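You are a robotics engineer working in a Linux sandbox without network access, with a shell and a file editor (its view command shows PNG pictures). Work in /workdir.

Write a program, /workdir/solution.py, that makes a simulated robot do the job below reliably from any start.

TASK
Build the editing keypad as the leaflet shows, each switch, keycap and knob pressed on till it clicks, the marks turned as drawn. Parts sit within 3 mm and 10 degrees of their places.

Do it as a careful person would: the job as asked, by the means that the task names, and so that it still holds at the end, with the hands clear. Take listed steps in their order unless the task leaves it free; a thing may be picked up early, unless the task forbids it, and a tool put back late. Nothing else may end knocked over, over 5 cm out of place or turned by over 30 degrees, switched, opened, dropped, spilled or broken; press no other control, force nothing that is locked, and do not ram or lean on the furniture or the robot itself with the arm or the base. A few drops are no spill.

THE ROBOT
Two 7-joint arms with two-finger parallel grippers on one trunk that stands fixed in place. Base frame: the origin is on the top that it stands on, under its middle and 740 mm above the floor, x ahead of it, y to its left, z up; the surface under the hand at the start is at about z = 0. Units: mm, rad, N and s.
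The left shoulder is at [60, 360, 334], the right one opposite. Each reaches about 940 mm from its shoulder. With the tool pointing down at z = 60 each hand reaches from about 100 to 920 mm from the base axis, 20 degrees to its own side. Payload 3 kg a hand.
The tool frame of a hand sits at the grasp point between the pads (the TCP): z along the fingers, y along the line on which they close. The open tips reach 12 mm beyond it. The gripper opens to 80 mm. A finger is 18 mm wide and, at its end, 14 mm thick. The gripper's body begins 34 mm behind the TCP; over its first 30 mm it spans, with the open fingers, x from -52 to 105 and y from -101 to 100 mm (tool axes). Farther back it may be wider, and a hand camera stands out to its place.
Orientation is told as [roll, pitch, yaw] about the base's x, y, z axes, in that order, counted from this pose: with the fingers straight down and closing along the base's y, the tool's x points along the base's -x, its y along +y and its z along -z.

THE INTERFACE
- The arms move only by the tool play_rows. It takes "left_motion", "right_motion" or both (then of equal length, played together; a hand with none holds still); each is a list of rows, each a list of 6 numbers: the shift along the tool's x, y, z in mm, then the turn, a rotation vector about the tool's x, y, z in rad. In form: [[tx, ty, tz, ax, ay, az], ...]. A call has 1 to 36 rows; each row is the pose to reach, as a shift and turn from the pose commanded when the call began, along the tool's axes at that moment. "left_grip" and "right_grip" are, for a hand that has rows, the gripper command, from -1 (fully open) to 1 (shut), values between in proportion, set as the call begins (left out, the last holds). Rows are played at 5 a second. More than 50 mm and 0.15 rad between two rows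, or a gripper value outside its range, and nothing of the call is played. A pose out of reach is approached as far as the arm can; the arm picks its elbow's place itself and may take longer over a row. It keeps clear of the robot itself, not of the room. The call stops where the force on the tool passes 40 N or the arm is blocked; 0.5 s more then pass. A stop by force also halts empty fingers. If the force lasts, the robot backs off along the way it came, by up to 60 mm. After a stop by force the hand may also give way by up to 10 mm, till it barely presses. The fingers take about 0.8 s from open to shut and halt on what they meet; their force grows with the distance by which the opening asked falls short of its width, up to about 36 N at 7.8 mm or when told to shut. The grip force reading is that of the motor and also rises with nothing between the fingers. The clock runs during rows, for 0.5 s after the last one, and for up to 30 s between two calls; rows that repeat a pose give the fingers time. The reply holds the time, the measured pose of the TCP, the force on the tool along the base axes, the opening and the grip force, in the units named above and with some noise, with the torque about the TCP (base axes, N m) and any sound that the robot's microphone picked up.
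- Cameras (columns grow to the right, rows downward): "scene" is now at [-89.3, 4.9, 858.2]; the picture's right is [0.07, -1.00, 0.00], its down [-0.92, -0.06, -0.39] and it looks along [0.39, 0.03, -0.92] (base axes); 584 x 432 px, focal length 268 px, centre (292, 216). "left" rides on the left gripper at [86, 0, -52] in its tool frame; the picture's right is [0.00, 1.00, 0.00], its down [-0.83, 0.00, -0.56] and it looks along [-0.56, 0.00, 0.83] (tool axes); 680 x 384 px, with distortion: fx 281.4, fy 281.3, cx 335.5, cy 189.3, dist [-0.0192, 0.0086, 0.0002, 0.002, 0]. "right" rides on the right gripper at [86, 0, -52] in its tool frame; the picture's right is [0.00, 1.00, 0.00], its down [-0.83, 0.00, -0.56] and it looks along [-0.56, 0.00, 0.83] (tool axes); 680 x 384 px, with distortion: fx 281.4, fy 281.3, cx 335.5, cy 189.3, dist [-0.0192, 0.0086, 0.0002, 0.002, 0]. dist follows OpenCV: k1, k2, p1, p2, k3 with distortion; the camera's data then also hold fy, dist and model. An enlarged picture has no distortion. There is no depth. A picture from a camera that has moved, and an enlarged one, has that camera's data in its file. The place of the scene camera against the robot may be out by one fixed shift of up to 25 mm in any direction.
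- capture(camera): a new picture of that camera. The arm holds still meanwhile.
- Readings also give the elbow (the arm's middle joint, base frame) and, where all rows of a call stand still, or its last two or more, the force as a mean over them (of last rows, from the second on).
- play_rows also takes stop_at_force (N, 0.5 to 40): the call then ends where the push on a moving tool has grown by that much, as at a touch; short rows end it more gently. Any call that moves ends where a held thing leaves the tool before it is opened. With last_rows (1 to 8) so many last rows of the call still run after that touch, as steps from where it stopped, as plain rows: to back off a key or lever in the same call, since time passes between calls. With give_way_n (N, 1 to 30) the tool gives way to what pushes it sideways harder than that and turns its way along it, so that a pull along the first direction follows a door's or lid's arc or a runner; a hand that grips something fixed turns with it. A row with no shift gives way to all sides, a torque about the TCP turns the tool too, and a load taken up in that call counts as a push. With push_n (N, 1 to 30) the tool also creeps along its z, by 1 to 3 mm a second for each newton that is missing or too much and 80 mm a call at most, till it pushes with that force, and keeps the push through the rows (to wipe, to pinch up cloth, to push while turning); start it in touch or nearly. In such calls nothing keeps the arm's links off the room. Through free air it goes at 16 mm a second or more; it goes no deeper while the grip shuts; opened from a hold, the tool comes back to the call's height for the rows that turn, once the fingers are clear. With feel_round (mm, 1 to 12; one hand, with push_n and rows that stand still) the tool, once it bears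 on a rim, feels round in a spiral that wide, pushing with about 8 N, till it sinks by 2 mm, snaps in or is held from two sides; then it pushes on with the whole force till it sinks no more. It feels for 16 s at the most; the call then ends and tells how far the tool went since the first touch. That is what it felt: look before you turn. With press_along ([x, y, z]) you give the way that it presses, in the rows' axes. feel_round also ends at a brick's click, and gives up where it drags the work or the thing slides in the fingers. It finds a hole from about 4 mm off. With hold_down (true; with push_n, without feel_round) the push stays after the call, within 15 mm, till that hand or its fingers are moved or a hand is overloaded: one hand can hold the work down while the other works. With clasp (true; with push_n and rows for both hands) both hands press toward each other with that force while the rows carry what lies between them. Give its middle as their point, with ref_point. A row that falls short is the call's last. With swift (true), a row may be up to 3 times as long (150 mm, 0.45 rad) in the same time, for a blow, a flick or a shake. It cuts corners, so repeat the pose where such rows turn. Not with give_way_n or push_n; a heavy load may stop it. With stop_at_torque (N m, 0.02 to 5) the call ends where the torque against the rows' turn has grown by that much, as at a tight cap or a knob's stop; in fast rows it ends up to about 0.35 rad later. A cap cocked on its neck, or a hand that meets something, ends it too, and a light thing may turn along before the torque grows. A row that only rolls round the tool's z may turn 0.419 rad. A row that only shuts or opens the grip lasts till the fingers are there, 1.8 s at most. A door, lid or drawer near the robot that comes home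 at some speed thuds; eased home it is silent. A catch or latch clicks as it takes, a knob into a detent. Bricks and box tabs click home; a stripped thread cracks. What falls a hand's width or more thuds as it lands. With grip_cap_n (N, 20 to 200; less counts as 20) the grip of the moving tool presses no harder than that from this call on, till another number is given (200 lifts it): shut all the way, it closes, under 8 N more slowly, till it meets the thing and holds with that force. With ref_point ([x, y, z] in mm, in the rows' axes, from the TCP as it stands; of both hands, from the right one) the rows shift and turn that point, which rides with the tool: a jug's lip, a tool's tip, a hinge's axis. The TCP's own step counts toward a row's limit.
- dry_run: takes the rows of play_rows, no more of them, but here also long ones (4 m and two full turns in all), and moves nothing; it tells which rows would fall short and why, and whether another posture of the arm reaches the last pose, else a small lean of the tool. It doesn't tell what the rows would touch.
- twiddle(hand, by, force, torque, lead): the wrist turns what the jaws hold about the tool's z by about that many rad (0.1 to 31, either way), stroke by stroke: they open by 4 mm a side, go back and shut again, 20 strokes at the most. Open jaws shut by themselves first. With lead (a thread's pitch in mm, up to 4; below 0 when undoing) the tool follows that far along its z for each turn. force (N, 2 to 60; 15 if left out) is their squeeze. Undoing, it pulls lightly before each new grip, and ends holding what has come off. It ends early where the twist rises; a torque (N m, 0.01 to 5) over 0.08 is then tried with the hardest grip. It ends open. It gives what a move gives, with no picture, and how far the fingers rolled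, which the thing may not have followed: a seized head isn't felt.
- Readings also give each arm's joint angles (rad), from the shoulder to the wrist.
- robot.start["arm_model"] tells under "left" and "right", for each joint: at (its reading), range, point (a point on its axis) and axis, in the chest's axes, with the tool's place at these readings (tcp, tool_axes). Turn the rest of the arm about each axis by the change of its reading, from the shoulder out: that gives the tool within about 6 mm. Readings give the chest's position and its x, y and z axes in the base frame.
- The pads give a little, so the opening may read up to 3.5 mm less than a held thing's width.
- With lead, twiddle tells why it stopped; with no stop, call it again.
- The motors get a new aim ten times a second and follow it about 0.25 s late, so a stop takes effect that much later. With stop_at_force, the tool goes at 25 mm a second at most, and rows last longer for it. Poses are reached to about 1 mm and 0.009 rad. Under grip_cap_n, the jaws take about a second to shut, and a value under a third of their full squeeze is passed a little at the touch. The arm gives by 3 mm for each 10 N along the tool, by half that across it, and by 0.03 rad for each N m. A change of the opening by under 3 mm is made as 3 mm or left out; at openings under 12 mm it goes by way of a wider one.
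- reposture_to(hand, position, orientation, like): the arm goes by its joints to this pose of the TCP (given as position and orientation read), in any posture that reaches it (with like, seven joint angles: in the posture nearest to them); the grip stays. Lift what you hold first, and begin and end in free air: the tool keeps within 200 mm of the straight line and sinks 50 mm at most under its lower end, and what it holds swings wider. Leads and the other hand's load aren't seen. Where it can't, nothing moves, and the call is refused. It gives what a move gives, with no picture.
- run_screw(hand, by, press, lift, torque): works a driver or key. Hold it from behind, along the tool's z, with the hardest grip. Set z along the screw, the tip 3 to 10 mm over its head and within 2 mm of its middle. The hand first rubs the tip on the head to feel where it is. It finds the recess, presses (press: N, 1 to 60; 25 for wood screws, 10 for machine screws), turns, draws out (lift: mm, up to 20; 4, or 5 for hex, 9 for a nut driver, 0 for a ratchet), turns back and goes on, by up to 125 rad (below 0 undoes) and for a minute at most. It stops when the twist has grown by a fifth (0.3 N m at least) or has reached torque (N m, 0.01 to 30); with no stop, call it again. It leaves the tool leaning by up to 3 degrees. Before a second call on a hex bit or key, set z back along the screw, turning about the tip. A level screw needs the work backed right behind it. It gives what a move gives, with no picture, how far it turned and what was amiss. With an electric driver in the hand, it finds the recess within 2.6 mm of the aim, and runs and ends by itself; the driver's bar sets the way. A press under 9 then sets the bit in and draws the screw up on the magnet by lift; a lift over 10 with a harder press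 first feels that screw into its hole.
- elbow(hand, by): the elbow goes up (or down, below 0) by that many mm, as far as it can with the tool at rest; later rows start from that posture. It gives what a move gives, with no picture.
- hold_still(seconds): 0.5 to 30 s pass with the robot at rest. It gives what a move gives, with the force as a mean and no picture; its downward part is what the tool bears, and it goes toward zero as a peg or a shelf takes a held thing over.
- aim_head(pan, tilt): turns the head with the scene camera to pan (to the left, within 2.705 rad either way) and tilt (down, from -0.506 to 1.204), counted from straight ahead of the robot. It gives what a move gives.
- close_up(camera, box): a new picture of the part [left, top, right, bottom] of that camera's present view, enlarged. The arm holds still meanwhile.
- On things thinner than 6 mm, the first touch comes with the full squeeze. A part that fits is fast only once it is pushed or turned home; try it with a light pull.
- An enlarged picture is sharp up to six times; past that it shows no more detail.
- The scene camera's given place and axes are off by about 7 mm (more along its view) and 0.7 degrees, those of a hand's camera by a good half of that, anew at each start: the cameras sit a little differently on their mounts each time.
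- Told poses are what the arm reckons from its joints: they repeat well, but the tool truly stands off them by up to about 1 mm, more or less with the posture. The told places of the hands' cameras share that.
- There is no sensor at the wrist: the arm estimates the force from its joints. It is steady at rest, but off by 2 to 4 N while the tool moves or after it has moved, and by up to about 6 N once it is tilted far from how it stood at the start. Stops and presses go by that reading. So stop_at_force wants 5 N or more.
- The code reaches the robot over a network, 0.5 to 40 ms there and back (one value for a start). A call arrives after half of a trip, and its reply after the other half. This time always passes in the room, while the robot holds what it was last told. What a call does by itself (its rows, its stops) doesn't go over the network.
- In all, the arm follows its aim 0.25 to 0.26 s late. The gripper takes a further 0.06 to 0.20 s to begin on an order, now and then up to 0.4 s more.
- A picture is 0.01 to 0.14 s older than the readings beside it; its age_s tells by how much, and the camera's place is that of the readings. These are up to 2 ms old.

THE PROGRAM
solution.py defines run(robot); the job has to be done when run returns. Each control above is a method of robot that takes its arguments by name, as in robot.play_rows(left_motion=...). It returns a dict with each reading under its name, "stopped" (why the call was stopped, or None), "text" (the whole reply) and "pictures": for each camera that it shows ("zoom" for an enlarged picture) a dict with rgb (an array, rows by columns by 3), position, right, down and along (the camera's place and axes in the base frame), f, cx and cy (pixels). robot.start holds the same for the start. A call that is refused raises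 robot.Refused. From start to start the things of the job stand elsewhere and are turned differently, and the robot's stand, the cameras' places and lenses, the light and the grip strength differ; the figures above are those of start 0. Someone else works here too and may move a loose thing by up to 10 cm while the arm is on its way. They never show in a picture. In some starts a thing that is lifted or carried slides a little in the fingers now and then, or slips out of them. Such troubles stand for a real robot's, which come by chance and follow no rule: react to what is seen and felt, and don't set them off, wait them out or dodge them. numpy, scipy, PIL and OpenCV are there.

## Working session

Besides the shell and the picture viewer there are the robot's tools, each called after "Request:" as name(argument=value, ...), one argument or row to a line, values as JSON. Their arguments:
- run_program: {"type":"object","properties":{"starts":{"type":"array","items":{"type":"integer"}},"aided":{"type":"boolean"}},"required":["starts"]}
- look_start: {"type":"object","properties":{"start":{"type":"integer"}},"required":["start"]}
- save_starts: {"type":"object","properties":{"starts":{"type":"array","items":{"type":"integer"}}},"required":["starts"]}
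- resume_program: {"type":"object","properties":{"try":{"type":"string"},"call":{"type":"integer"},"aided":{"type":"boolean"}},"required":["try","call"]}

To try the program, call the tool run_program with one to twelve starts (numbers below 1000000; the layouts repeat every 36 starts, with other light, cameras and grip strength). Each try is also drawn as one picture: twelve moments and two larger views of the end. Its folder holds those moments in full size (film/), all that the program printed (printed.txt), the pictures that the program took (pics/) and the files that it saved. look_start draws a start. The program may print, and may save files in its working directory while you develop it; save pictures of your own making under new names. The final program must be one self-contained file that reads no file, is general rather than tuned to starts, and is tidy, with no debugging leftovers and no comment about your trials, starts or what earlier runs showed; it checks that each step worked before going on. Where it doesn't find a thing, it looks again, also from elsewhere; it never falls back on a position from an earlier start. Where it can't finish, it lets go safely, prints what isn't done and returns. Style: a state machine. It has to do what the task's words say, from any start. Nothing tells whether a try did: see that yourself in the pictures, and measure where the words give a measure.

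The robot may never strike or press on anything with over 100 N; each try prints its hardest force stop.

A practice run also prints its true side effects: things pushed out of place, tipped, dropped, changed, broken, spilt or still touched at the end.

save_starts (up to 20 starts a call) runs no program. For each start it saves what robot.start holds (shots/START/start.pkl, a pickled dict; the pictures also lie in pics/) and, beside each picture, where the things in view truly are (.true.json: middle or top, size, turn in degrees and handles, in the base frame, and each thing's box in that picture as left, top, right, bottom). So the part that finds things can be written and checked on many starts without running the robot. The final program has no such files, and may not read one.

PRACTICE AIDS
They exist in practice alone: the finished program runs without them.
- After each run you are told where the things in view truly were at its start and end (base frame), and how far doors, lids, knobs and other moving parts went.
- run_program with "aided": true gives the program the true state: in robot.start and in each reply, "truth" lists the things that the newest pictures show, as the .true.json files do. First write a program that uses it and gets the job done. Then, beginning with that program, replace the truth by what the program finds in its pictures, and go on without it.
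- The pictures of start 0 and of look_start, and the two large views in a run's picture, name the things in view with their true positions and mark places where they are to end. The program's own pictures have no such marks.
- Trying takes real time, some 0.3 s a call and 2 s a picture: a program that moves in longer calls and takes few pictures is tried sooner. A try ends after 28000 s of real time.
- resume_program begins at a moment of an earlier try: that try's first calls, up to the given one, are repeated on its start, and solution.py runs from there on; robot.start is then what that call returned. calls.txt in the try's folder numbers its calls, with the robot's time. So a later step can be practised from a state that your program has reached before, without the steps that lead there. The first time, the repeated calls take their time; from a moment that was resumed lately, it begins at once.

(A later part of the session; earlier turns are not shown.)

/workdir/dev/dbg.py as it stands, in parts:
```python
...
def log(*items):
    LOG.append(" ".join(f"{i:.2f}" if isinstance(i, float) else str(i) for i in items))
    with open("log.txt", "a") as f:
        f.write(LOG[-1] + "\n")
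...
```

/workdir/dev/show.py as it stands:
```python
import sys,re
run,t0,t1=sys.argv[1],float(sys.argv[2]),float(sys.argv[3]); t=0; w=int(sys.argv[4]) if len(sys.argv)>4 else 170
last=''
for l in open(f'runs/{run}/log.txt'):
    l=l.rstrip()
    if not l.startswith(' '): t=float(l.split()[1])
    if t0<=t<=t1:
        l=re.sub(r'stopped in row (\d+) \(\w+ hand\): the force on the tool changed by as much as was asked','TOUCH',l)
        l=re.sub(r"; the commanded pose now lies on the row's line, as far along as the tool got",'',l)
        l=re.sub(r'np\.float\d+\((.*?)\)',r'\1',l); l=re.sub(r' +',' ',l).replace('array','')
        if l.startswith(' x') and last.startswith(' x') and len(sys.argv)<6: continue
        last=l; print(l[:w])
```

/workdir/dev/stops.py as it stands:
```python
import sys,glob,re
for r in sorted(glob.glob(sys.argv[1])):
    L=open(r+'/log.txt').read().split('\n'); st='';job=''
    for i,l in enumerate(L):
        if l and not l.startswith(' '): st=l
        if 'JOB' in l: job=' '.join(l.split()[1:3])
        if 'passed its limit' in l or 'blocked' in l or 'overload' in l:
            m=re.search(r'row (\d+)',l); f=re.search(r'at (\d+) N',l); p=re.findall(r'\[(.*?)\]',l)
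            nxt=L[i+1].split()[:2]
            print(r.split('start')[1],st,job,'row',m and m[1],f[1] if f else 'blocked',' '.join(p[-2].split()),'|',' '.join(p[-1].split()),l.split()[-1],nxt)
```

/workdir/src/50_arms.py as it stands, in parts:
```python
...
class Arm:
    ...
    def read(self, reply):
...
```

Request:
run_program(
  starts=[259,260,264,268,288,289,290,291,293,294,302,303],
)

```text
start 259: the program ran to its end; ended at 1767 s after 1653 calls; force stops 1, the hardest at 40 N; side effects: none; picture: runs/041_start259/film.png
truly, at the start (base frame, mm): keypad case middle [228.0, 258.0, 19.0], turned -112.0 degrees; white keycap middle [415.0, 184.0, 5.0], turned -178.0 degrees; key switch middle [462.0, 165.0, 8.0], turned 138.0 degrees; purple keycap middle [62.0, 125.0, 5.0], turned 167.0 degrees; key switch middle [461.0, 398.0, 8.0], turned 79.0 degrees; key switch middle [419.0, 495.0, 8.0], turned -133.0 degrees; key switch middle [420.0, 456.0, 8.0], turned -164.0 degrees; orange keycap middle [202.0, -172.0, 5.0], turned 168.0 degrees; knurled knob middle [316.0, 95.0, 9.0], turned 80.0 degrees; knurled knob middle [351.0, -42.0, 9.0], turned 29.0 degrees; leaflet middle [604.0, 185.0, 133.0], turned -89.0 degrees
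truly, at the end (base frame, mm): keypad case middle [282.0, 210.0, 19.0], turned -106.0 degrees; key switch middle [294.0, 177.0, 27.0], turned -106.0 degrees; white keycap middle [322.0, 273.0, 36.0], turned -106.0 degrees; green keycap middle [315.0, 249.0, 36.0], turned -106.0 degrees; yellow keycap middle [308.0, 225.0, 36.0], turned 74.0 degrees; key switch middle [273.0, 261.0, 27.0], turned -106.0 degrees; black keycap middle [301.0, 201.0, 36.0], turned 164.0 degrees; purple keycap middle [294.0, 177.0, 36.0], turned -106.0 degrees; red keycap middle [280.0, 285.0, 36.0], turned -16.0 degrees; blue keycap middle [273.0, 261.0, 36.0], turned 74.0 degrees; pink keycap middle [266.0, 237.0, 36.0], turned -107.0 degrees; orange keycap middle [259.0, 213.0, 36.0], turned 164.0 degrees; knurled knob middle [283.0, 139.0, 35.0], turned 66.0 degrees; knurled knob middle [241.0, 152.0, 35.0], turned 30.0 degrees
The keypad is built.

start 260: the program ran to its end; ended at 1427 s after 1402 calls; force stops 0; side effects: none; picture: runs/041_start260/film.png
truly, at the start (base frame, mm): keypad case middle [187.0, -74.0, 19.0], turned -23.0 degrees; green keycap middle [356.0, -36.0, 5.0], turned -171.0 degrees; key switch middle [448.0, 197.0, 8.0], turned -68.0 degrees; orange keycap middle [470.0, -5.0, 5.0], turned 172.0 degrees; knurled knob middle [59.0, -219.0, 9.0], turned -28.0 degrees; leaflet middle [599.0, 61.0, 133.0], turned -92.0 degrees
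truly, at the end (base frame, mm): keypad case middle [219.0, -88.0, 19.0], turned -23.0 degrees; white keycap middle [161.0, -40.0, 36.0], turned -23.0 degrees; green keycap middle [184.0, -50.0, 36.0], turned -23.0 degrees; yellow keycap middle [207.0, -60.0, 36.0], turned 156.0 degrees; red keycap middle [143.0, -80.0, 36.0], turned -23.0 degrees; key switch middle [253.0, -79.0, 27.0], turned -113.0 degrees; blue keycap middle [166.0, -90.0, 36.0], turned -24.0 degrees; key switch middle [212.0, -110.0, 27.0], turned -113.0 degrees; orange keycap middle [212.0, -110.0, 36.0], turned -113.0 degrees; knurled knob middle [288.0, -95.0, 35.0], turned -165.0 degrees; knurled knob middle [271.0, -135.0, 35.0], turned 20.0 degrees
The keypad is built.

start 264: the program ran to its end; ended at 1922 s after 1797 calls; force stops 0; side effects: none; picture: runs/041_start264/film.png
truly, at the start (base frame, mm): keypad case middle [139.0, 194.0, 19.0], turned -111.0 degrees; key switch middle [355.0, 394.0, 8.0], turned -64.0 degrees; white keycap middle [397.0, -143.0, 5.0], turned -11.0 degrees; green keycap middle [272.0, -66.0, 5.0], turned 52.0 degrees; black keycap middle [206.0, -58.0, 5.0], turned -129.0 degrees; key switch middle [326.0, 87.0, 8.0], turned -166.0 degrees; purple keycap middle [186.0, -162.0, 5.0], turned 115.0 degrees; red keycap middle [257.0, -130.0, 5.0], turned -42.0 degrees; key switch middle [322.0, 309.0, 8.0], turned -83.0 degrees; pink keycap middle [36.0, -117.0, 5.0], turned -104.0 degrees; orange keycap middle [5.0, 90.0, 5.0], turned 42.0 degrees; knurled knob middle [296.0, 235.0, 9.0], turned -18.0 degrees; knurled knob middle [349.0, 190.0, 9.0], turned -149.0 degrees; leaflet middle [497.0, 145.0, 133.0], turned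 -90.0 degrees
truly, at the end (base frame, mm): keypad case middle [198.0, 144.0, 19.0], turned -135.0 degrees; white keycap middle [264.0, 180.0, 36.0], turned -135.0 degrees; green keycap middle [246.0, 162.0, 36.0], turned -135.0 degrees; key switch middle [197.0, 176.0, 27.0], turned -135.0 degrees; yellow keycap middle [228.0, 145.0, 36.0], turned 45.0 degrees; key switch middle [246.0, 162.0, 27.0], turned -45.0 degrees; black keycap middle [210.0, 127.0, 36.0], turned -135.0 degrees; key switch middle [264.0, 180.0, 27.0], turned -135.0 degrees; purple keycap middle [192.0, 109.0, 36.0], turned -135.0 degrees; key switch middle [192.0, 109.0, 27.0], turned -45.0 degrees; red keycap middle [233.0, 211.0, 36.0], turned -46.0 degrees; blue keycap middle [215.0, 193.0, 36.0], turned -45.0 degrees; key switch middle [210.0, 127.0, 27.0], turned -45.0 degrees; pink keycap middle [197.0, 176.0, 36.0], turned -135.0 degrees; key switch middle [228.0, 145.0, 27.0], turned 45.0 degrees; orange keycap middle [179.0, 158.0, 36.0], turned 45.0 degrees
The keypad is built.

start 268: the program ran to its end; ended at 1920 s after 1903 calls; force stops 1, the hardest at 40 N; side effects: none; picture: runs/041_start268/film.png
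truly, at the start (base frame, mm): keypad case middle [239.0, 6.0, 19.0], turned 6.0 degrees; white keycap middle [398.0, 37.0, 5.0], turned -35.0 degrees; green keycap middle [185.0, -179.0, 5.0], turned -136.0 degrees; yellow keycap middle [323.0, -134.0, 5.0], turned -49.0 degrees; black keycap middle [177.0, 158.0, 5.0], turned -105.0 degrees; purple keycap middle [406.0, -18.0, 5.0], turned -121.0 degrees; red keycap middle [345.0, -174.0, 5.0], turned -71.0 degrees; blue keycap middle [267.0, -168.0, 5.0], turned 60.0 degrees; key switch middle [77.0, 248.0, 8.0], turned -122.0 degrees; pink keycap middle [415.0, -113.0, 5.0], turned -101.0 degrees; orange keycap middle [352.0, 95.0, 5.0], turned 9.0 degrees; knurled knob middle [366.0, 343.0, 9.0], turned 108.0 degrees; knurled knob middle [235.0, -99.0, 9.0], turned 131.0 degrees; leaflet middle [587.0, 49.0, 133.0], turned -89.0 degrees
truly, at the end (base frame, mm): keypad case middle [233.0, 6.0, 19.0], turned 6.0 degrees; white keycap middle [160.0, 19.0, 36.0], turned 6.0 degrees; green keycap middle [184.0, 22.0, 36.0], turned 6.0 degrees; yellow keycap middle [209.0, 24.0, 36.0], turned 6.0 degrees; black keycap middle [234.0, 27.0, 36.0], turned -174.0 degrees; purple keycap middle [259.0, 29.0, 36.0], turned 6.0 degrees; red keycap middle [164.0, -25.0, 36.0], turned 6.0 degrees; key switch middle [259.0, 29.0, 27.0], turned -84.0 degrees; blue keycap middle [189.0, -22.0, 36.0], turned 96.0 degrees; pink keycap middle [214.0, -19.0, 36.0], turned -174.0 degrees; orange keycap middle [239.0, -17.0, 36.0], turned 6.0 degrees; knurled knob middle [302.0, -10.0, 35.0], turned 113.0 degrees; knurled knob middle [298.0, 33.0, 35.0], turned 45.0 degrees
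The keypad is built.

start 288: the program ran to its end; ended at 1136 s after 1155 calls; force stops 0; side effects: none; picture: runs/041_start288/film.png
truly, at the start (base frame, mm): keypad case middle [335.0, 165.0, 19.0], turned -165.0 degrees; white keycap middle [189.0, 116.0, 5.0], turned -43.0 degrees; green keycap middle [151.0, -242.0, 5.0], turned -49.0 degrees; pink keycap middle [172.0, 44.0, 5.0], turned -164.0 degrees; orange keycap middle [167.0, -96.0, 5.0], turned 144.0 degrees; knurled knob middle [382.0, 362.0, 9.0], turned -111.0 degrees; knurled knob middle [232.0, -184.0, 9.0], turned 130.0 degrees; leaflet middle [601.0, 106.0, 133.0], turned -92.0 degrees
truly, at the end (base frame, mm): keypad case middle [332.0, 162.0, 19.0], turned -165.0 degrees; key switch middle [323.0, 184.0, 27.0], turned -76.0 degrees; yellow keycap middle [359.0, 148.0, 36.0], turned -166.0 degrees; black keycap middle [335.0, 141.0, 36.0], turned 105.0 degrees; key switch middle [348.0, 190.0, 27.0], turned -166.0 degrees; purple keycap middle [310.0, 135.0, 36.0], turned -165.0 degrees; key switch middle [310.0, 135.0, 27.0], turned 15.0 degrees; red keycap middle [396.0, 203.0, 36.0], turned 15.0 degrees; pink keycap middle [348.0, 190.0, 36.0], turned -165.0 degrees; orange keycap middle [323.0, 184.0, 36.0], turned 105.0 degrees; knurled knob middle [273.0, 125.0, 35.0], turned -112.0 degrees; knurled knob middle [261.0, 168.0, 35.0], turned -150.0 degrees
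The keypad is built.

start 289: the program ran to its end; ended at 2003 s after 1484 calls; force stops 2, the hardest at 40 N; side effects: none; picture: runs/041_start289/film.png
truly, at the start (base frame, mm): keypad case middle [169.0, -67.0, 19.0], turned -128.0 degrees; white keycap middle [374.0, -93.0, 5.0], turned 157.0 degrees; green keycap middle [312.0, -117.0, 5.0], turned -177.0 degrees; key switch middle [308.0, -55.0, 8.0], turned -6.0 degrees; yellow keycap middle [366.0, -22.0, 5.0], turned -177.0 degrees; key switch middle [394.0, 274.0, 8.0], turned -154.0 degrees; black keycap middle [497.0, -252.0, 5.0], turned 2.0 degrees; purple keycap middle [445.0, 66.0, 5.0], turned -124.0 degrees; red keycap middle [430.0, -176.0, 5.0], turned -113.0 degrees; key switch middle [447.0, 265.0, 8.0], turned -96.0 degrees; pink keycap middle [397.0, 108.0, 5.0], turned -57.0 degrees; knurled knob middle [302.0, 152.0, 9.0], turned -141.0 degrees; knurled knob middle [364.0, -245.0, 9.0], turned -60.0 degrees; leaflet middle [588.0, -4.0, 133.0], turned -89.0 degrees
truly, at the end (base frame, mm): keypad case middle [164.0, -102.0, 19.0], turned -126.0 degrees; key switch middle [144.0, -91.0, 27.0], turned 54.0 degrees; white keycap middle [224.0, -57.0, 36.0], turned -126.0 degrees; key switch middle [179.0, -117.0, 27.0], turned 54.0 degrees; green keycap middle [209.0, -77.0, 36.0], turned -126.0 degrees; key switch middle [224.0, -57.0, 27.0], turned 55.0 degrees; yellow keycap middle [194.0, -97.0, 36.0], turned -126.0 degrees; key switch middle [165.0, -137.0, 27.0], turned -126.0 degrees; key switch middle [173.0, -51.0, 27.0], turned 54.0 degrees; purple keycap middle [165.0, -137.0, 36.0], turned -127.0 degrees; key switch middle [194.0,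 -97.0, 27.0], turned 55.0 degrees; red keycap middle [188.0, -31.0, 36.0], turned -36.0 degrees; key switch middle [159.0, -71.0, 27.0], turned -126.0 degrees; blue keycap middle [173.0, -51.0, 36.0], turned 55.0 degrees; key switch middle [188.0, -31.0, 27.0], turned -126.0 degrees; pink keycap middle [159.0, -71.0, 36.0], turned -126.0 degrees
Not done: black keycap, orange keycap, knob 1, knob 2

start 290: the program ran to its end; ended at 1541 s after 1473 calls; force stops 1, the hardest at 40 N; side effects: none; picture: runs/041_start290/film.png
truly, at the start (base frame, mm): keypad case middle [329.0, 152.0, 19.0], turned 86.0 degrees; white keycap middle [257.0, -172.0, 5.0], turned -77.0 degrees; yellow keycap middle [172.0, 199.0, 5.0], turned -103.0 degrees; red keycap middle [461.0, 26.0, 5.0], turned -65.0 degrees; blue keycap middle [147.0, 280.0, 5.0], turned 129.0 degrees; pink keycap middle [135.0, 41.0, 5.0], turned -161.0 degrees; orange keycap middle [159.0, -63.0, 5.0], turned -70.0 degrees; knurled knob middle [280.0, 306.0, 9.0], turned -56.0 degrees; knurled knob middle [209.0, -170.0, 9.0], turned 169.0 degrees; leaflet middle [606.0, 179.0, 133.0], turned -90.0 degrees
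truly, at the end (base frame, mm): keypad case middle [334.0, 151.0, 19.0], turned 87.0 degrees; white keycap middle [309.0, 80.0, 36.0], turned 87.0 degrees; green keycap middle [310.0, 105.0, 36.0], turned 87.0 degrees; yellow keycap middle [312.0, 130.0, 36.0], turned -93.0 degrees; black keycap middle [313.0, 155.0, 36.0], turned -93.0 degrees; purple keycap middle [315.0, 180.0, 36.0], turned 87.0 degrees; key switch middle [309.0, 80.0, 27.0], turned -93.0 degrees; red keycap middle [353.0, 77.0, 36.0], turned -4.0 degrees; blue keycap middle [354.0, 102.0, 36.0], turned 86.0 degrees; key switch middle [315.0, 180.0, 27.0], turned 87.0 degrees; pink keycap middle [356.0, 127.0, 36.0], turned -93.0 degrees; knurled knob middle [317.0, 219.0, 35.0], turned -20.0 degrees; knurled knob middle [361.0, 216.0, 35.0], turned 164.0 degrees
The keypad is built.

start 291: the program ran to its end; ended at 1108 s after 1100 calls; force stops 1, the hardest at 40 N; side effects: none; picture: runs/041_start291/film.png
truly, at the start (base frame, mm): keypad case middle [292.0, 54.0, 19.0], turned 170.0 degrees; white keycap middle [295.0, -69.0, 5.0], turned 60.0 degrees; green keycap middle [163.0, 186.0, 5.0], turned 143.0 degrees; key switch middle [435.0, 91.0, 8.0], turned -71.0 degrees; yellow keycap middle [136.0, -15.0, 5.0], turned -27.0 degrees; black keycap middle [218.0, -160.0, 5.0], turned 53.0 degrees; purple keycap middle [487.0, -157.0, 5.0], turned -159.0 degrees; red keycap middle [278.0, -188.0, 5.0], turned -120.0 degrees; pink keycap middle [393.0, 214.0, 5.0], turned 117.0 degrees; key switch middle [482.0, 411.0, 8.0], turned 59.0 degrees; orange keycap middle [270.0, -134.0, 5.0], turned 8.0 degrees; knurled knob middle [363.0, 307.0, 9.0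], turned -112.0 degrees; knurled knob middle [358.0, -129.0, 9.0], turned 57.0 degrees; leaflet middle [583.0, 157.0, 133.0], turned -87.0 degrees
truly, at the end (base frame, mm): keypad case middle [281.0, 51.0, 19.0], turned 168.0 degrees; white keycap middle [347.0, 15.0, 36.0], turned 168.0 degrees; key switch middle [307.0, 69.0, 27.0], turned -102.0 degrees; green keycap middle [322.0, 20.0, 36.0], turned 168.0 degrees; key switch middle [347.0, 15.0, 27.0], turned -102.0 degrees; yellow keycap middle [298.0, 26.0, 36.0], turned -12.0 degrees; key switch middle [322.0, 20.0, 27.0], turned 78.0 degrees; black keycap middle [273.0, 31.0, 36.0], turned -102.0 degrees; key switch middle [273.0, 31.0, 27.0], turned 167.0 degrees; purple keycap middle [249.0, 36.0, 36.0], turned 168.0 degrees; key switch middle [298.0, 26.0, 27.0], turned 168.0 degrees; red keycap middle [356.0, 58.0, 36.0], turned -12.0 degrees; key switch middle [249.0, 36.0, 27.0], turned 78.0 degrees; blue keycap middle [332.0, 63.0, 36.0], turned -102.0 degrees; pink keycap middle [307.0, 69.0, 36.0], turned 168.0 degrees; key switch middle [283.0, 74.0, 27.0], turned -12.0 degrees
The keypad is built.

start 293: the program ran to its end; ended at 916 s after 898 calls; force stops 1, the hardest at 40 N; side effects: none; picture: runs/041_start293/film.png
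truly, at the start (base frame, mm): keypad case middle [219.0, -44.0, 19.0], turned 162.0 degrees; green keycap middle [355.0, -229.0, 5.0], turned 50.0 degrees; pink keycap middle [418.0, -301.0, 5.0], turned 24.0 degrees; knurled knob middle [210.0, 340.0, 9.0], turned -19.0 degrees; knurled knob middle [314.0, 83.0, 9.0], turned 43.0 degrees; leaflet middle [572.0, 29.0, 133.0], turned -86.0 degrees
truly, at the end (base frame, mm): keypad case middle [211.0, -42.0, 19.0], turned 162.0 degrees; white keycap middle [273.0, -84.0, 36.0], turned 162.0 degrees; key switch middle [178.0, -54.0, 27.0], turned 163.0 degrees; yellow keycap middle [225.0, -69.0, 36.0], turned -18.0 degrees; black keycap middle [201.0, -61.0, 36.0], turned -108.0 degrees; key switch middle [225.0, -69.0, 27.0], turned 72.0 degrees; purple keycap middle [178.0, -54.0, 36.0], turned 163.0 degrees; key switch middle [215.0, -20.0, 27.0], turned -18.0 degrees; red keycap middle [286.0, -42.0, 36.0], turned 72.0 degrees; key switch middle [201.0, -61.0, 27.0], turned -18.0 degrees; blue keycap middle [262.0, -35.0, 36.0], turned -108.0 degrees; key switch middle [273.0, -84.0, 27.0], turned -18.0 degrees; pink keycap middle [239.0, -27.0, 36.0], turned -18.0 degrees; key switch middle [239.0, -27.0, 27.0], turned 162.0 degrees; orange keycap middle [215.0, -20.0, 36.0], turned -18.0 degrees; knurled knob middle [154.0, 0.0, 35.0], turned -55.0 degrees
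The keypad is built.

start 294: the program ran to its end; ended at 1595 s after 1581 calls; force stops 0; side effects: none; picture: runs/041_start294/film.png
truly, at the start (base frame, mm): keypad case middle [280.0, 190.0, 19.0], turned -90.0 degrees; white keycap middle [279.0, 24.0, 5.0], turned 175.0 degrees; key switch middle [399.0, 329.0, 8.0], turned 9.0 degrees; green keycap middle [167.0, -24.0, 5.0], turned 167.0 degrees; key switch middle [344.0, 350.0, 8.0], turned 32.0 degrees; yellow keycap middle [238.0, 26.0, 5.0], turned -100.0 degrees; black keycap middle [395.0, 132.0, 5.0], turned -75.0 degrees; purple keycap middle [237.0, -20.0, 5.0], turned -178.0 degrees; key switch middle [423.0, 188.0, 8.0], turned -87.0 degrees; red keycap middle [431.0, 20.0, 5.0], turned -84.0 degrees; blue keycap middle [445.0, 276.0, 5.0], turned 73.0 degrees; pink keycap middle [130.0, 154.0, 5.0], turned 152.0 degrees; orange keycap middle [297.0, -108.0, 5.0], turned -49.0 degrees; knurled knob middle [174.0, 118.0, 9.0], turned 129.0 degrees; leaflet middle [594.0, 165.0, 133.0], turned -88.0 degrees
truly, at the end (base frame, mm): keypad case middle [280.0, 174.0, 19.0], turned -90.0 degrees; white keycap middle [302.0, 246.0, 36.0], turned -90.0 degrees; green keycap middle [302.0, 221.0, 36.0], turned -90.0 degrees; key switch middle [302.0, 196.0, 27.0], turned 0.0 degrees; yellow keycap middle [302.0, 196.0, 36.0], turned -90.0 degrees; key switch middle [301.0, 171.0, 27.0], turned -90.0 degrees; black keycap middle [301.0, 171.0, 36.0], turned -90.0 degrees; purple keycap middle [301.0, 146.0, 36.0], turned -90.0 degrees; key switch middle [301.0, 146.0, 27.0], turned 179.0 degrees; red keycap middle [258.0, 246.0, 36.0], turned 0.0 degrees; blue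 keycap middle [258.0, 221.0, 36.0], turned -180.0 degrees; pink keycap middle [258.0, 196.0, 36.0], turned -90.0 degrees; orange keycap middle [257.0, 171.0, 36.0], turned -90.0 degrees; knurled knob middle [257.0, 107.0, 35.0], turned -65.0 degrees; knurled knob middle [301.0, 107.0, 35.0], turned 110.0 degrees
The keypad is built.

start 302: the program ran to its end; ended at 1243 s after 1293 calls; force stops 0; side effects: none; picture: runs/041_start302/film.png
truly, at the start (base frame, mm): keypad case middle [340.0, 118.0, 19.0], turned -168.0 degrees; green keycap middle [426.0, -115.0, 5.0], turned -132.0 degrees; key switch middle [392.0, 364.0, 8.0], turned -134.0 degrees; yellow keycap middle [261.0, -168.0, 5.0], turned -157.0 degrees; key switch middle [373.0, 262.0, 8.0], turned 180.0 degrees; black keycap middle [414.0, -34.0, 5.0], turned 71.0 degrees; key switch middle [412.0, 314.0, 8.0], turned 30.0 degrees; purple keycap middle [269.0, 4.0, 5.0], turned -162.0 degrees; pink keycap middle [267.0, -79.0, 5.0], turned -14.0 degrees; knurled knob middle [249.0, 246.0, 9.0], turned -17.0 degrees; knurled knob middle [366.0, -100.0, 9.0], turned -134.0 degrees; leaflet middle [576.0, 84.0, 133.0], turned -92.0 degrees
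truly, at the end (base frame, mm): keypad case middle [340.0, 117.0, 19.0], turned -169.0 degrees; key switch middle [317.0, 91.0, 27.0], turned -169.0 degrees; yellow keycap middle [366.0, 101.0, 36.0], turned -169.0 degrees; black keycap middle [341.0, 96.0, 36.0], turned 101.0 degrees; purple keycap middle [317.0, 91.0, 36.0], turned -169.0 degrees; key switch middle [357.0, 144.0, 27.0], turned 101.0 degrees; blue keycap middle [382.0, 149.0, 36.0], turned -169.0 degrees; key switch middle [333.0, 139.0, 27.0], turned 101.0 degrees; pink keycap middle [357.0, 144.0, 36.0], turned 11.0 degrees; orange keycap middle [333.0, 139.0, 36.0], turned 101.0 degrees; knurled knob middle [270.0, 127.0, 35.0], turned -6.0 degrees; knurled knob middle [278.0, 84.0, 35.0], turned 115.0 degrees
The keypad is built.

start 303: the program ran to its end; ended at 2570 s after 2031 calls; force stops 1, the hardest at 40 N; side effects: none; picture: runs/041_start303/film.png
truly, at the start (base frame, mm): keypad case middle [302.0, 64.0, 19.0], turned -105.0 degrees; white keycap middle [396.0, -256.0, 5.0], turned 31.0 degrees; key switch middle [160.0, 168.0, 8.0], turned -168.0 degrees; green keycap middle [109.0, -50.0, 5.0], turned -80.0 degrees; yellow keycap middle [212.0, -169.0, 5.0], turned -57.0 degrees; black keycap middle [161.0, -85.0, 5.0], turned 158.0 degrees; key switch middle [328.0, 330.0, 8.0], turned -34.0 degrees; purple keycap middle [232.0, -249.0, 5.0], turned 30.0 degrees; key switch middle [27.0, 171.0, 8.0], turned -47.0 degrees; red keycap middle [417.0, -150.0, 5.0], turned 160.0 degrees; blue keycap middle [196.0, 48.0, 5.0], turned 115.0 degrees; pink keycap middle [171.0, -268.0, 5.0], turned 55.0 degrees; key switch middle [319.0, 253.0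, 8.0], turned -99.0 degrees; orange keycap middle [305.0, -231.0, 5.0], turned -117.0 degrees; knurled knob middle [441.0, 280.0, 9.0], turned -120.0 degrees; knurled knob middle [252.0, -80.0, 9.0], turned -136.0 degrees
truly, at the end (base frame, mm): keypad case middle [302.0, 65.0, 19.0], turned -105.0 degrees; key switch middle [162.0, 307.0, 8.0], turned 24.0 degrees; white keycap middle [396.0, -256.0, 5.0], turned 31.0 degrees; key switch middle [-140.0, 217.0, 8.0], turned -20.0 degrees; green keycap middle [109.0, -50.0, 5.0], turned -80.0 degrees; key switch middle [328.0, 81.0, 27.0], turned -14.0 degrees; yellow keycap middle [212.0, -169.0, 5.0], turned -57.0 degrees; key switch middle [80.0, 225.0, 8.0], turned 9.0 degrees; black keycap middle [161.0, -85.0, 5.0], turned 158.0 degrees; purple keycap middle [232.0, -249.0, 5.0], turned 30.0 degrees; key switch middle [27.0, 171.0, 8.0], turned -47.0 degrees; red keycap middle [417.0, -150.0, 5.0], turned 160.0 degrees; key switch middle [187.0, 381.0, 8.0], turned 132.0 degrees; blue keycap middle [196.0, 48.0, 5.0], turned 115.0 degrees; key switch middle [334.0, 105.0, 27.0], turned 76.0 degrees; pink keycap middle [171.0, -268.0, 5.0], turned 55.0 degrees
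Not done: switch 4, switch 5, switch 6, switch 7, switch 8, switch 9, white keycap, green keycap, yellow keycap, black keycap, purple keycap, red keycap, blue keycap, pink keycap, orange keycap, knob 1, knob 2
```

```bash
cd /workdir; python dev/brief.py 'runs/041_start289' | cut -c1-900 | tail -14; echo; python dev/brief.py 'runs/041_start303' | cut -c1-900; grep -c FLIP runs/041_*/log.txt; grep -c "reposture refused" runs/041_*/log.txt
```

```text
1005 x9 l oran(215,-108,-0.5)>Non z0.3 w0.0 <lose> <search> S E[or z24.4 t42 1.0;or z24.4 t42 1.0]
1067 x9 r blac(496,-256,-0.3)>Non z0.2 w17.3
1141 l blac(380,-131)>bla z-0.3 w17.3 h0.2,-0.6/1.0 <ASIDE>
1226 l oran(210,-115,-0.5)>Non z0.6 w0.0 <lose> <search> S E[or z24.7 t47 0.99;or z24.7 t47 0.98]
1284 x9 l blac(340,-90)>bla z-0.2 w17.3 h-0.5,-0.8/1.0 <ASIDE>
1380 l case(147,-142)>Non <slide> z-0.3 w49.8
1467 l blac(378,-130)>bla z-0.4 w17.3 h-0.7,-0.2/1.0 <!!> <ASIDE>
1540 l blac(331,-101)>bla z0.3 w17.3 h-0.7,-0.3/1.0 <ASIDE>
1588 l case(147,-157)>Non <slide> z-0.1 w49.8
1623 x16 l oran(224,-91,-0.5)>Non z-0.5 w0.0 <lose> <search> S E[or z24.7 t23 0.98;or z32.7 t109 0.56;or z35.2 t12 0.58]
1705 x9 l oran(203,-134,-0.5)>Non z0.5 w0.0 <lose> <search> S E[or z24.4 t41 1.0;or z24.4 t41 1.0]
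1758 x5 l oran(192,-140,-0.5)>Non z0.3 w0.0 <lose> <search> S E[or z24.6 t30 1.0;or z24.6 t30 1.0]
1816 x9 l oran(199,-126,-0.5)>Non z2.2 w0.0 <lose> <search> S E[or z24.6 t32 1.0;or z24.6 t32 1.0]
1950 x4 l oran(184,-129)>Non z-0.4 w0.0 <lose> <search> S E[or z24.4 t1 1.0;or z24.4 t1 1.0] <finish> end 1992.00

== runs/041_start303
 <find_case> <survey>
88 x3 l swit(321,253)>s1 z-0.2 w14.7 h1.0,-1.0/1.0 T0.3 C0.8 <!!> C2.7 H-0.6* a0.6/1.0
137 r swit(240,195)>s2 z-0.3 w14.7 <FORCED> <DROP> <search> S
168 r swit(220,176)>s2 z-0.4 w14.7 h0.2,-0.5/1.0 T0.7 C2.8 H-0.6* a0.2/0.8
195 r swit(260,240)>s3 z-0.2 w14.7 h-0.1,-0.7/1.0 T1.3 C1.4 C2.9 H-0.9* a0.6/0.8
227 r swit(161,169)>s4 z0.2 w14.7 <DROP> <search> S S S E[sw z16.3 t143 0.32;sw z13.4 t47 0.32] S E[sw z-3.5 t122 0.18] E[sw z6 t156 0.4;sw z7.9 t3 0.41] E[sw z-3.4 t119 0.0] S S S S S S S S S S E[sw z7 t127 0.33] S S S S S S S S S S S S S E[sw z-3.0 t160 0.37] S <ASTRAY> S S S S S E[sw z-0.3 t34 0.45;sw z-0.3 t35 0.44] E[sw z8.4 t98 0.37] E[sw z-0.3 t154 0.47;sw z-0.2 t154 0.48] <search> S S E[sw z-5.7 t115 0.21] E[sw z1.7 t119 0.17;sw z15.8 t64 0.28] S E[sw z15.3 t12 0.3;sw z14.1 t27 0.32] E[sw z11.9 t74 0.18;sw z14.3 t6 0.29] E[sw z26.0 t64 0.22;sw z30.2 t161 0.26] S E[sw z-5.2 t116 0.19] E[sw z3.2 t59 0.07] E[sw z5 t167 0.33] S S E[sw z10.8 t92 0.33;sw z13.8 t155 0.42;sw z13.8 t155 0.41] S E[sw z-3.6 t2 0.16] E[sw z-8.7 t29 0.2] S E[sw z-2.7 t56 0.18] S E[sw z-2.1 t2 0.03] S E[sw z-2.3 t105 0.29] E[sw z19.1 t41 0.22;sw z19.9 t138 0.33] E[sw z-5.9 t111 0.1] S S E[sw z-6.2 t106 0.31] S
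runs/041_start259/log.txt:0
runs/041_start260/log.txt:0
runs/041_start264/log.txt:1
runs/041_start268/log.txt:1
runs/041_start288/log.txt:0
runs/041_start289/log.txt:2
runs/041_start290/log.txt:0
runs/041_start291/log.txt:0
runs/041_start293/log.txt:0
runs/041_start294/log.txt:0
runs/041_start302/log.txt:0
runs/041_start303/log.txt:0
runs/041_start259/log.txt:0
runs/041_start260/log.txt:0
runs/041_start264/log.txt:0
runs/041_start268/log.txt:0
runs/041_start288/log.txt:0
runs/041_start289/log.txt:0
runs/041_start290/log.txt:1
runs/041_start291/log.txt:1
runs/041_start293/log.txt:1
runs/041_start294/log.txt:0
runs/041_start302/log.txt:0
runs/041_start303/log.txt:0
```

```bash
cd /workdir && python dev/stops.py 'runs/041_*' | cut -c1-220 | tail -30
```

```text
259 press 1725.80 right knob row 1 40 283.3 141.2 36.4 | 0.2 -1.8 1.2 25.20 ['check', '1738.00']
268 aim 275.40 right switch row 2 40 190.5 21.8 53.3 | -1.3 -2.3 2.5 14.40 ['mishap', '276.70']
289 press 592.90 right switch row 7 40 178.6 -53.2 36.4 | -2. 1.1 3.4 14.60 ['circle', '3.18']
289 aim 1524.60 left black row 1 40 200.5 -115.1 54.3 | -1.9 -0.8 2.2 17.30 ['mishap', '1528.10']
290 press 148.10 left switch row 4 40 305.2 106.9 36.9 | -0.9 -1.5 1.2 14.40 ['circle', '1.98']
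291 press 255.90 right switch row 13 40 282.6 32.1 36.2 | -0.3 -0.6 1.8 14.40 ['circle', '2.96']
293 press 151.40 left switch row 7 40 258.3 -78.5 36.4 | -2.7 1.3 1.4 14.50 ['circle', '3.08']
303 press 122.00 left switch row 8 40 340.5 128.2 36.2 | 0.4 -1.2 0.4 14.70 ['circle', '2.69']
```

```bash
cd /workdir && python dev/show.py 041_start303 225 275 200 all | head -40; grep -n "TABLE_AREA\|TABLE_WIDTH =" src/*.py | head; sed -n '/^2[0-9][0-9] 2[2-5][0-9]\.[0-9] s/p' runs/041_start303/calls.txt | head -30
```

```text
check 227.40
 after [0.4 0.39 0. ] 0.61 0.83
choose 227.40
 JOB right switch [160.61 168.75 15.8 1.78 0. ] -> switch 4 [322.65 56.92 40.36 1.32 0. ] 1
approach 227.40
 seen [0.33 0.27 0. ] 0.99
take 229.50
 creep [-0.14 -0.22 0.3 ] [0.29 0.23 0.1 ]
 gripped 0.20 14.70
carry 235.30
 . right 238.40 stopped in row 7 (right hand): the held thing left the tool; the commanded pose is now the measured one thud [281.9 84.7 68.9] [ 1. -0.5 -1.2] 0.00
mishap 238.40
 MISHAP 0.00 [281.8 84.7 69.1]
choose 240.30
search 240.30
 case [303.25 65.24 0.37] -104.51 [ 0.12 -0.09 -0.19]
 suspects []
 suspects [(0.15, 273, 180, 8), (0.13, 273, 156, 34), (0.07, 237, 76, 8), (0.07, 389, 148, 8), (0.06, 369, 128, 34), (0.04, 325, -31, 34)]
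 x right [278.25 65.24 124.37 -0.45 0.15] 1 row 5, 6 (row 5: joint 2, 7 at its end (1 is at the shoulder); short by 1.0 mm and 0.279 rad; another posture of the arm reaches the last pose)
 x right [278.25 65.24 124.37 -0.45 0.15] 3 row 6, 7, 8 (row 6: joint 2, 7 at its end (1 is at the shoulder); short by 1.0 mm and 0.436 rad; another posture of the arm reaches the last pose)
 x right [278.25 65.24 124.37 -0.45 0.15] 6 row 10, 11, 12, 13 (row 10: joint 2, 7 at its end (1 is at the shoulder); short by 1.0 mm and 0.157 rad; another posture of the arm reaches the last p
 x right [278.25 65.24 124.37 -0.45 0.15] 6 row 10, 11 (row 10: joint 2, 7 at its end (1 is at the shoulder); short by 1.0 mm and 0.279 rad; another posture of the arm reaches the last pose)
 x right [278.25 65.24 124.37 -0.45 0.15] 6 row 5, 6, 7, 8, 9, 10, 11 (row 5: joint 2, 7 at its end (1 is at the shoulder); short by 1.0 mm and 0.279 rad; another posture of the arm reaches the
 suspects [(0.2, 316, 32, 30), (0.13, 271, 181, 8), (0.12, 323, 69, 34), (0.11, 291, 165, 34), (0.11, 275, 185, 8), (0.11, 322, 56, 30)]
 x right [330. 0. 200. 0. 0.] 1 row 5, 6, 7 (row 5: joint 2, 7 at its end (1 is at the shoulder); short by 7.0 mm and 1.449 rad; another posture of the arm reaches the last pose)
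 x right [330. 0. 200. 0. 0.] 3 row 6, 7, 8, 9 (row 6: joint 2, 7 at its end (1 is at the shoulder); short by 1.0 mm and 1.484 rad; another posture of the arm reaches the last pose)
 x right [330. 0. 200. 0. 0.] 6 row 9, 10, 11, 12 (row 9: the arm would meet the robot's body; short by 2.0 mm and 1.414 rad; another posture of the arm reaches the last pose)
 x right [330. 0. 200. 0. 0.] 6 row 10, 11, 12 (row 10: joint 2, 7 at its end (1 is at the shoulder); short by 4.0 mm and 1.449 rad; another posture of the arm reaches the last pose)
 odd 0.006428527
 odd 0.012525854
 x right [316.75 32.39 115.96 2.89 0.15] 1 row 5, 6 (row 5: the arm would meet the robot's body; short by 0.0 mm and 1.414 rad; another posture of the arm reaches the last pose)
 x right [316.75 32.39 115.96 2.89 0.15] 3 row 6, 7, 8 (row 6: joint 7 at its end (1 is at the shoulder); short by 0.0 mm and 1.326 rad; another posture of the arm reaches the last pose)
 x right [316.75 32.39 115.96 2.89 0.15] 6 row 9, 10, 11 (row 9: joint 7 at its end (1 is at the shoulder); short by 1.0 mm and 1.361 rad; another posture of the arm reaches the last pose)
 x right [316.75 32.39 115.96 2.89 0.15] 6 row 10, 11 (row 10: the arm would meet the robot's body; short by 1.0 mm and 1.414 rad; another posture of the arm reaches the last pose)
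 x right [316.75 32.39 115.96 2.89 0.15] 6 row 5, 6, 7, 8, 9, 10, 11 (row 5: joint 7 at its end (1 is at the shoulder); short by 1.0 mm and 1.431 rad; another posture of the arm reaches the las
 x right [291.75 82.39 115.96 3.79 0.15] 1 row 6, 7, 8 (row 6: joint 7 at its end (1 is at the shoulder); short by 2.0 mm and 1.239 rad; another posture of the arm reaches the last pose)
 x right [291.75 82.39 115.96 3.79 0.15] 3 row 7, 8, 9, 10 (row 7: the arm would meet the robot's body; short by 0.0 mm and 1.03 rad; another posture of the arm reaches the last pose)
 x right [291.75 82.39 115.96 3.79 0.15] 6 row 7, 8, 9, 10, 11, 12 (row 7: joint 7 at its end (1 is at the shoulder); short by 1.0 mm and 1.588 rad; another posture of the arm reaches the last
 x right [291.75 82.39 115.96 3.79 0.15] 6 row 10, 11, 12 (row 10: the arm would meet the robot's body; short by 1.0 mm and 1.344 rad; another posture of the arm reaches the last pose)
 x right [291.75 82.39 115.96 3.79 0.15] 6 row 6, 7, 8, 9, 10, 11, 12, 13 (row 6: joint 7 at its end (1 is at the shoulder); short by 1.0 mm and 1.239 rad; another posture of the arm reaches th
src/40_finding.py:5:TABLE_AREA = np.array([(-100.0, -660.0), (680.0, 760.0)])  # where there may be table
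src/40_finding.py:6:TABLE_WIDTH = 1225.0
src/40_finding.py:139:    low, high = np.maximum(corners.min(0), TABLE_AREA[0]), np.minimum(corners.max(0), TABLE_AREA[1])
src/60_bench.py:27:        self.leaflet_margin, self.right_edge = 45.0, TABLE_AREA[0, 1]
src/60_bench.py:32:        return self.leaflet.p[0] + LEAFLET_DEPTH if self.leaflet else TABLE_AREA[1, 0]
src/60_bench.py:143:        low, high = (TABLE_AREA[0, 0], self.right_edge + 20), (self.wall - 20, self.right_edge + TABLE_WIDTH - 60)
205 220.3 s play_rows
206 221.0 s play_rows
207 222.3 s play_rows
208 225.6 s play_rows
209 226.5 s play_rows
210 227.4 s play_rows
211 227.5 s close_up
212 227.7 s dry_run
213 227.8 s dry_run
214 229.5 s play_rows
215 229.5 s close_up
216 229.7 s dry_run
217 230.6 s play_rows
218 231.9 s play_rows
219 233.1 s play_rows
220 233.8 s play_rows
221 235.3 s play_rows
222 236.7 s play_rows
223 236.7 s dry_run
224 236.7 s dry_run
225 238.4 s play_rows
226 239.5 s play_rows
227 240.3 s play_rows
228 240.4 s dry_run
229 241.9 s play_rows
230 241.9 s close_up
231 242.0 s dry_run
232 243.2 s play_rows
233 243.2 s close_up
234 243.9 s dry_runTraceback (most recent call last):
  File "/workdir/dev/show.py", line 12, in <module>
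    last=l; print(l[:w])
            ~~~~~^^^^^^^
BrokenPipeError: [Errno 32] Broken pipe
```

View /workdir/runs/041_start303/film.png

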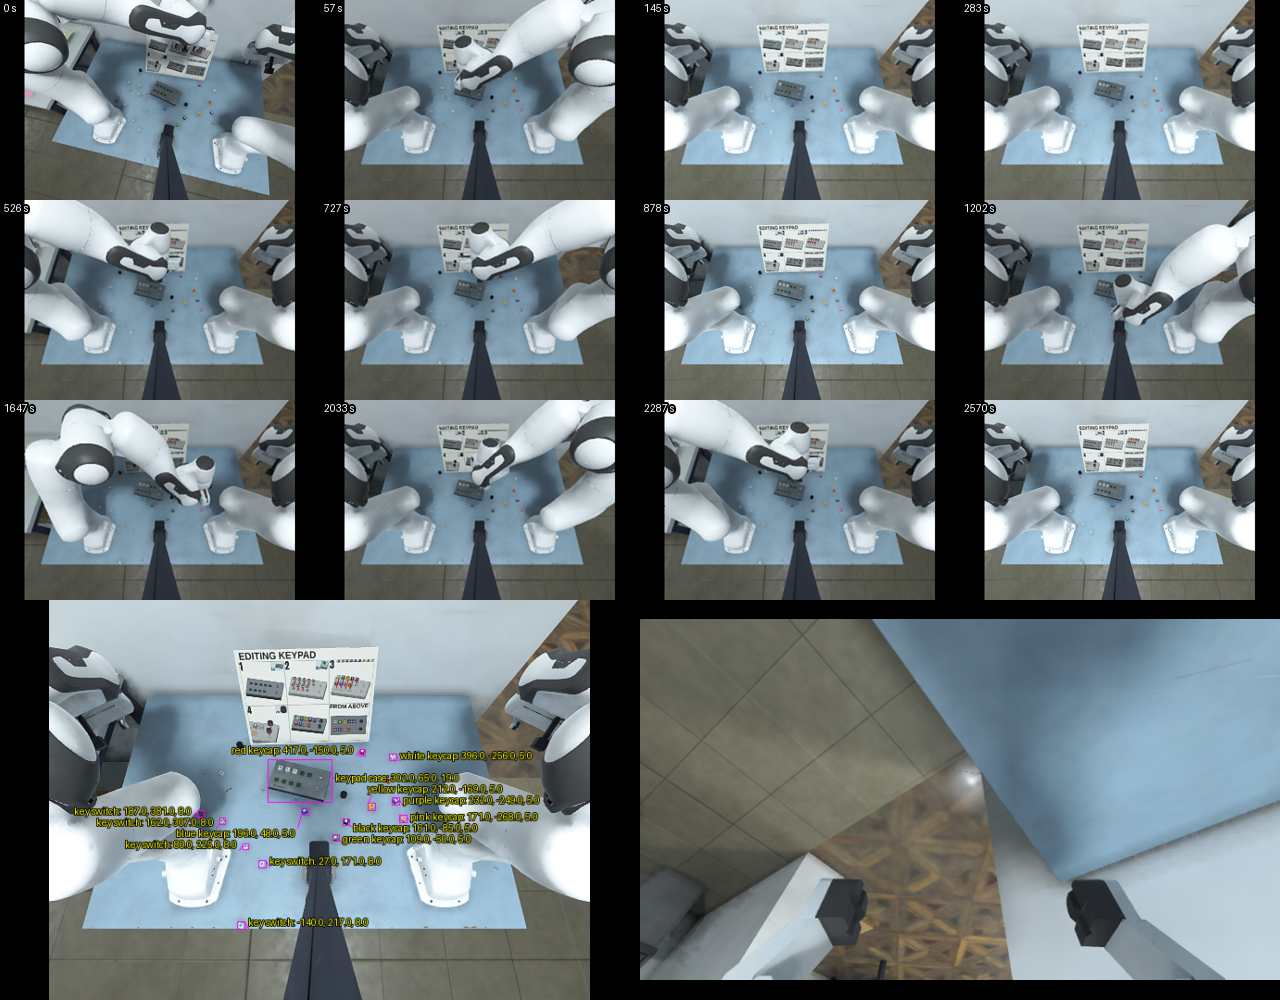

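```bash
cd /workdir && cat > dev/drops.py <<'E'
import re,glob,sys,numpy as np
rows=[]
num=lambda s:[float(v) for v in re.findall(r'-?\d+\.?\d*',s)]
for f in sorted(glob.glob('runs/0[234]*_*/log.txt')):
    L=open(f).read().splitlines()
    job=None
    for i,l in enumerate(L):
        if l.startswith('  JOB'): job=l
        if 'MISHAP' in l and num(l)[0]<3 and job and not any('FORCED' in x for x in L[i-6:i]):
            at=np.array(num(l)[1:4]); kind=job.split()[2]
            thud=any('thud' in x for x in L[i-8:i+3])
            state=[x.split()[0] for x in L[:i] if re.match(r'^[a-z_]+ [\d.]+$',x)][-2]
            found=None
            n=0
            for x in L[i:]:
                if x.startswith('  JOB'):
                    if x.split()[2]==kind: found=np.array(num(x[x.index('['):])[:2])
                    break
            ex=None
            for x in L[i:]:
                if x.startswith('  JOB'): break
                if 'examined' in x: ex=x
            rows.append((f.split('/')[1],kind,state,at.round(),thud,found,None if found is None else round(float(np.linalg.norm(found-at[:2]))),bool(ex)))
print(len(rows))
for r in rows:
    if r[6] is None or r[6]>200: print(*r)
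d=[r[6] for r in rows if r[6] is not None and r[7]]
print(np.percentile(d,[25,50,75,90,95,100]),len(d), 'thuds',sum(r[4] for r in rows))
import collections; print(collections.Counter((r[1] if r[1] in('switch','knob') else 'cap',r[2],r[4]) for r in rows))
E
python dev/drops.py
```

```text
87
027_start40 switch carry [257. 472.  69.] False None None True
029_start90 switch aim [203. 126.  49.] False None None True
032_start114 switch carry [330.   0. 200.] False [283.9  304.27] 308 False
034_start126 black aim [190. 168.  57.] False None None True
034_start155 blue aim [ 212. -124.   60.] False None None True
036_start156 blue aim [168. 167.  54.] False None None True
036_start156 orange carry [190.  98.  95.] True None None True
036_start180 pink carry [172.  47.  23.] True None None False
037_start219 yellow carry [152. -23.  65.] False None None True
037_start222 black set_down [301. -30.  28.] False None None False
039_start261 switch carry [350.  34.  69.] False [382.93 232.19] 201 False
041_start264 yellow carry [246. 104.  76.] False None None False
041_start264 red aim [235. 216.  73.] False None None True
041_start303 switch carry [282.  85.  69.] True None None True
[ 29.75  54.    92.   135.4  153.65 200.  ] 50 thuds 14
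Counter({('switch', 'carry', False): 45, ('cap', 'carry', False): 19, ('switch', 'carry', True): 9, ('cap', 'carry', True): 5, ('switch', 'aim', False): 4, ('cap', 'aim', False): 4, ('cap', 'set_down', False): 1})
```

```bash
cd /workdir && python dev/brief.py 'runs/041_start289' | cut -c1-400 | sed -n 14,24p; python dev/show.py 041_start289 900 1300 230 all | grep -v '^ *x \|odd\|suspects' | head -90
```

```text
486 l swit(446,264)>s6 z1.1 w14.6 h0.7,-1.2/1.0 T0.1 C3.5 H-0.7* a0.2/0.9
515 r swit(248,192)>s7 z0.3 w14.6 h1.3,-0.2/1.0 T0.9 C3.2 H0.1* a0.9/1.0
576 r swit(284,237)>s8 z0.2 w14.6 h0.8,-0.2/1.0 T0.1 C0.9 <!!> C3.2 H-0.0* a0.5/1.0
607 r swit(144,232,-0.3)>Non z-0.4 w14.6
630 r swit(261,69)>s9 z0.3 w14.6 h-0.1,-0.0/1.0 T0.9 C1.2 C3.7 H-0.4* a0.4/1.0
667 r gree(313,-118)>gre z0.0 w17.3 h-0.9,0.2/1.0 T2.9 P4.6* a0.8/1.0
687 r whit(374,-94)>whi z0.3 w17.3 <FORCED> <DROP> <search> S S E[wh z-0.7 t106 0.86]
718 x10 r whit(302,-99,0.8)>Non z0.3 w17.7
749 r whit(360,-137)>whi z0.3 w17.3 h-0.3,0.1/1.0 T2.5 P4.8* a0.4/1.0
772 r yell(367,-23)>yel z0.0 w17.3 <FORCED> <DROP> <search> S
790 r yell(339,-35)>yel z0.4 w17.3 h0.3,0.1/1.0 T2.3 P4.5* a0.3/1.0
carry 901.30
set_down 908.00
 creep [ 0.52 -0.48 -0.13] [-0.32 -0.06 0.24]
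 . left 913.00 TOUCH None [378.4 66.3 15.8] [-0.6 -1.7 0. ] 17.20
 set down [379.02 67.16 5.5 ] [('purple keycap', ([379.3 , 66.51, -0. ]))]
choose 915.40
 JOB left purple keycap [379.3 66.51 13.3 -0.58 0. ] -> purple keycap [ 185.34 -121.64 48.37 -2.15 0. ] 1
approach 922.10
 seen [ 0.76 -0.32 0. ] 0.98
take 923.90
 creep [ 0.14 -0.29 0.4 ] [-0.23 0. -0.26]
 gripped 0.30 17.30
carry 929.00
aim 933.50
 held [ 0.64 -0.83 -1.21] [-0.04 0.4 0.54] 1.00 0.99 [ 0.83 -0.83 12.39]
 case [183.85 -86.06 0.3 ] -123.33 [0.46 0.44 0.12]
 creep [ 0.16 -0.25 0.21] [ 0.11 -0.11 0.04]
press 936.60
 . left 938.10 TOUCH None [ 185.5 -122.1 46.2] [-1.3 -1.6 1.9] 17.30
 touch 1.39 False 5.20
 . left 940.20 TOUCH None [ 185.5 -122.3 45. ] [-2.8 0.3 0.5] 17.30
 push 2.59 False [-2.8 0.3 0.5]
 circle 2.69 False [-2.9 -1.5 0.8] [-0.21 0.26]
 . left 946.00 TOUCH snap [ 185.5 -122.4 43. ] [-3.2 0.9 1.3] 17.30
 push 4.59 True [-3.2 0.9 1.3]
check 948.20
 after [0.04 0.92 0. ] -0.14 1.00
choose 948.20
 JOB left orange keycap [ 210.21 -332.67 15.4 3.36 -0.3 ] -> None [ 371.91 -177.09 15.4 -2.15 -0.3 ] 1
approach 948.20
 seen [-1.45 0.72 0. ] 1.00
take 951.40
 creep [-0.06 -0.16 -0.2 ] [ 0.1 0.4 -0.22]
 gripped -0.30 17.20
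carry 956.40
set_down 960.80
 creep [ 0.77 -0.26 0.9 ] [-0.34 0.17 0.19]
 set down [ 371.56 -178.49 6.81] [('orange keycap', ([ 372.14, -177.81, -0. ]))]
choose 968.80
 JOB left orange keycap [ 372.14 -177.81 13.3 -0.55 0. ] -> orange keycap [162.85 -76.14 48.5 -2.15 0. ] 1
approach 974.80
 seen [ 1.15 0.6 -0. ] 1.00
take 976.80
 creep [1.01 0.31 0.2 ] [-0.11 -0.11 0.27]
 gripped 0.20 17.30
carry 982.00
 FORCED [186.8 -86.8 77.1]
mishap 989.90
 MISHAP 0.00 [186.8 -86.9 77.1]
choose 991.70
search 991.70
 case [184.56 -86.58 0.67] -122.93 [ 0.71 -0.52 0.37]
 examined [ 214.8 -110.9 34. ] [ 214.8 -110.9 34. ] [('orange keycap', ([ 211.09, -106.07, 34.61]), 24.8, 37, 1.0), ('orange keycap', ([ 211.09, -106.07, 34.61]), 24.8, 37, 1.0)]
choose 1005.00
 JOB left orange keycap [ 215.45 -108.38 51.27 -0.5 -0.5 ] -> None [ 317.35 -114.16 26.48 -2.15 -0.5 ] 3
approach 1031.20
take 1044.00
 creep [-0.15 -0.12 0.33] [ 0.38 0.17 -0.25]
 gripped 0.33 0.00
lose 1051.30
choose 1051.30
search 1051.30
 case [184.45 -86.3 0.77] -122.94 [-0.12 0.28 0.1 ]
 examined [ 211.09 -106.07 34.61] [ 211.09 -106.07 34.61] [('orange keycap', ([ 211.38, -100.68, 34.59]), 24.4, 42, 1.0), ('orange keycap', ([ 211.38, -100.68, 34.59]), 24.4, 42, 1.0)]
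choose 1067.20
 JOB right black keycap [ 496.08 -255.94 15.4 1.58 -0.3 ] -> None [ 378.11 -132.92 15.4 1. -0.3 ] 1
approach 1108.70
 seen [ 1.22 -0.58 -0. ] 0.95
take 1125.40
 creep [0.6 0.02 0.2 ] [ 0.14 -0.12 -0.3 ]
 gripped 0.20 17.30
carry 1130.20
set_down 1133.90
 FLIP right 1137.00 [ 0.78 0.41 -0.01 2.49 2.21 0.09 -2.44] [ 377.7 -134.8 21.6 1. -0.3]
 creep [ 0.6 -0.32 0.2 ] [ 0.16 -0.23 -0.39]
 set down [ 379.64 -131. 5.41] [('black keycap', ([ 380.29, -130.54, -0. ]))]
choose 1141.10
 JOB left black keycap [ 380.29 -130.54 13.3 -0.56 0. ] -> black keycap [ 200.3 -100.44 48.97 -2.15 0. ] 1
approach 1189.50
 seen [ 0.43 -0.42 0. ] 0.95
take 1205.40
 creep [-0.02 0.36 -0.2 ] [ 0.34 0.17 -0.02]
 gripped -0.30 17.30
carry 1210.40
aim 1214.90
 held [ 0.25 -0.75 -0.64] [-0.14 -0.09 0.24] 1.00 0.99 [ 0.32 -0.75 12.36]
 case [184.35 -86.4 0.41] -122.87 [-0.09 -0.11 -0.36]
mishap 1214.90
 MISHAP 17.30 [200.6 -99.8 79.7]
carry 1216.10
```

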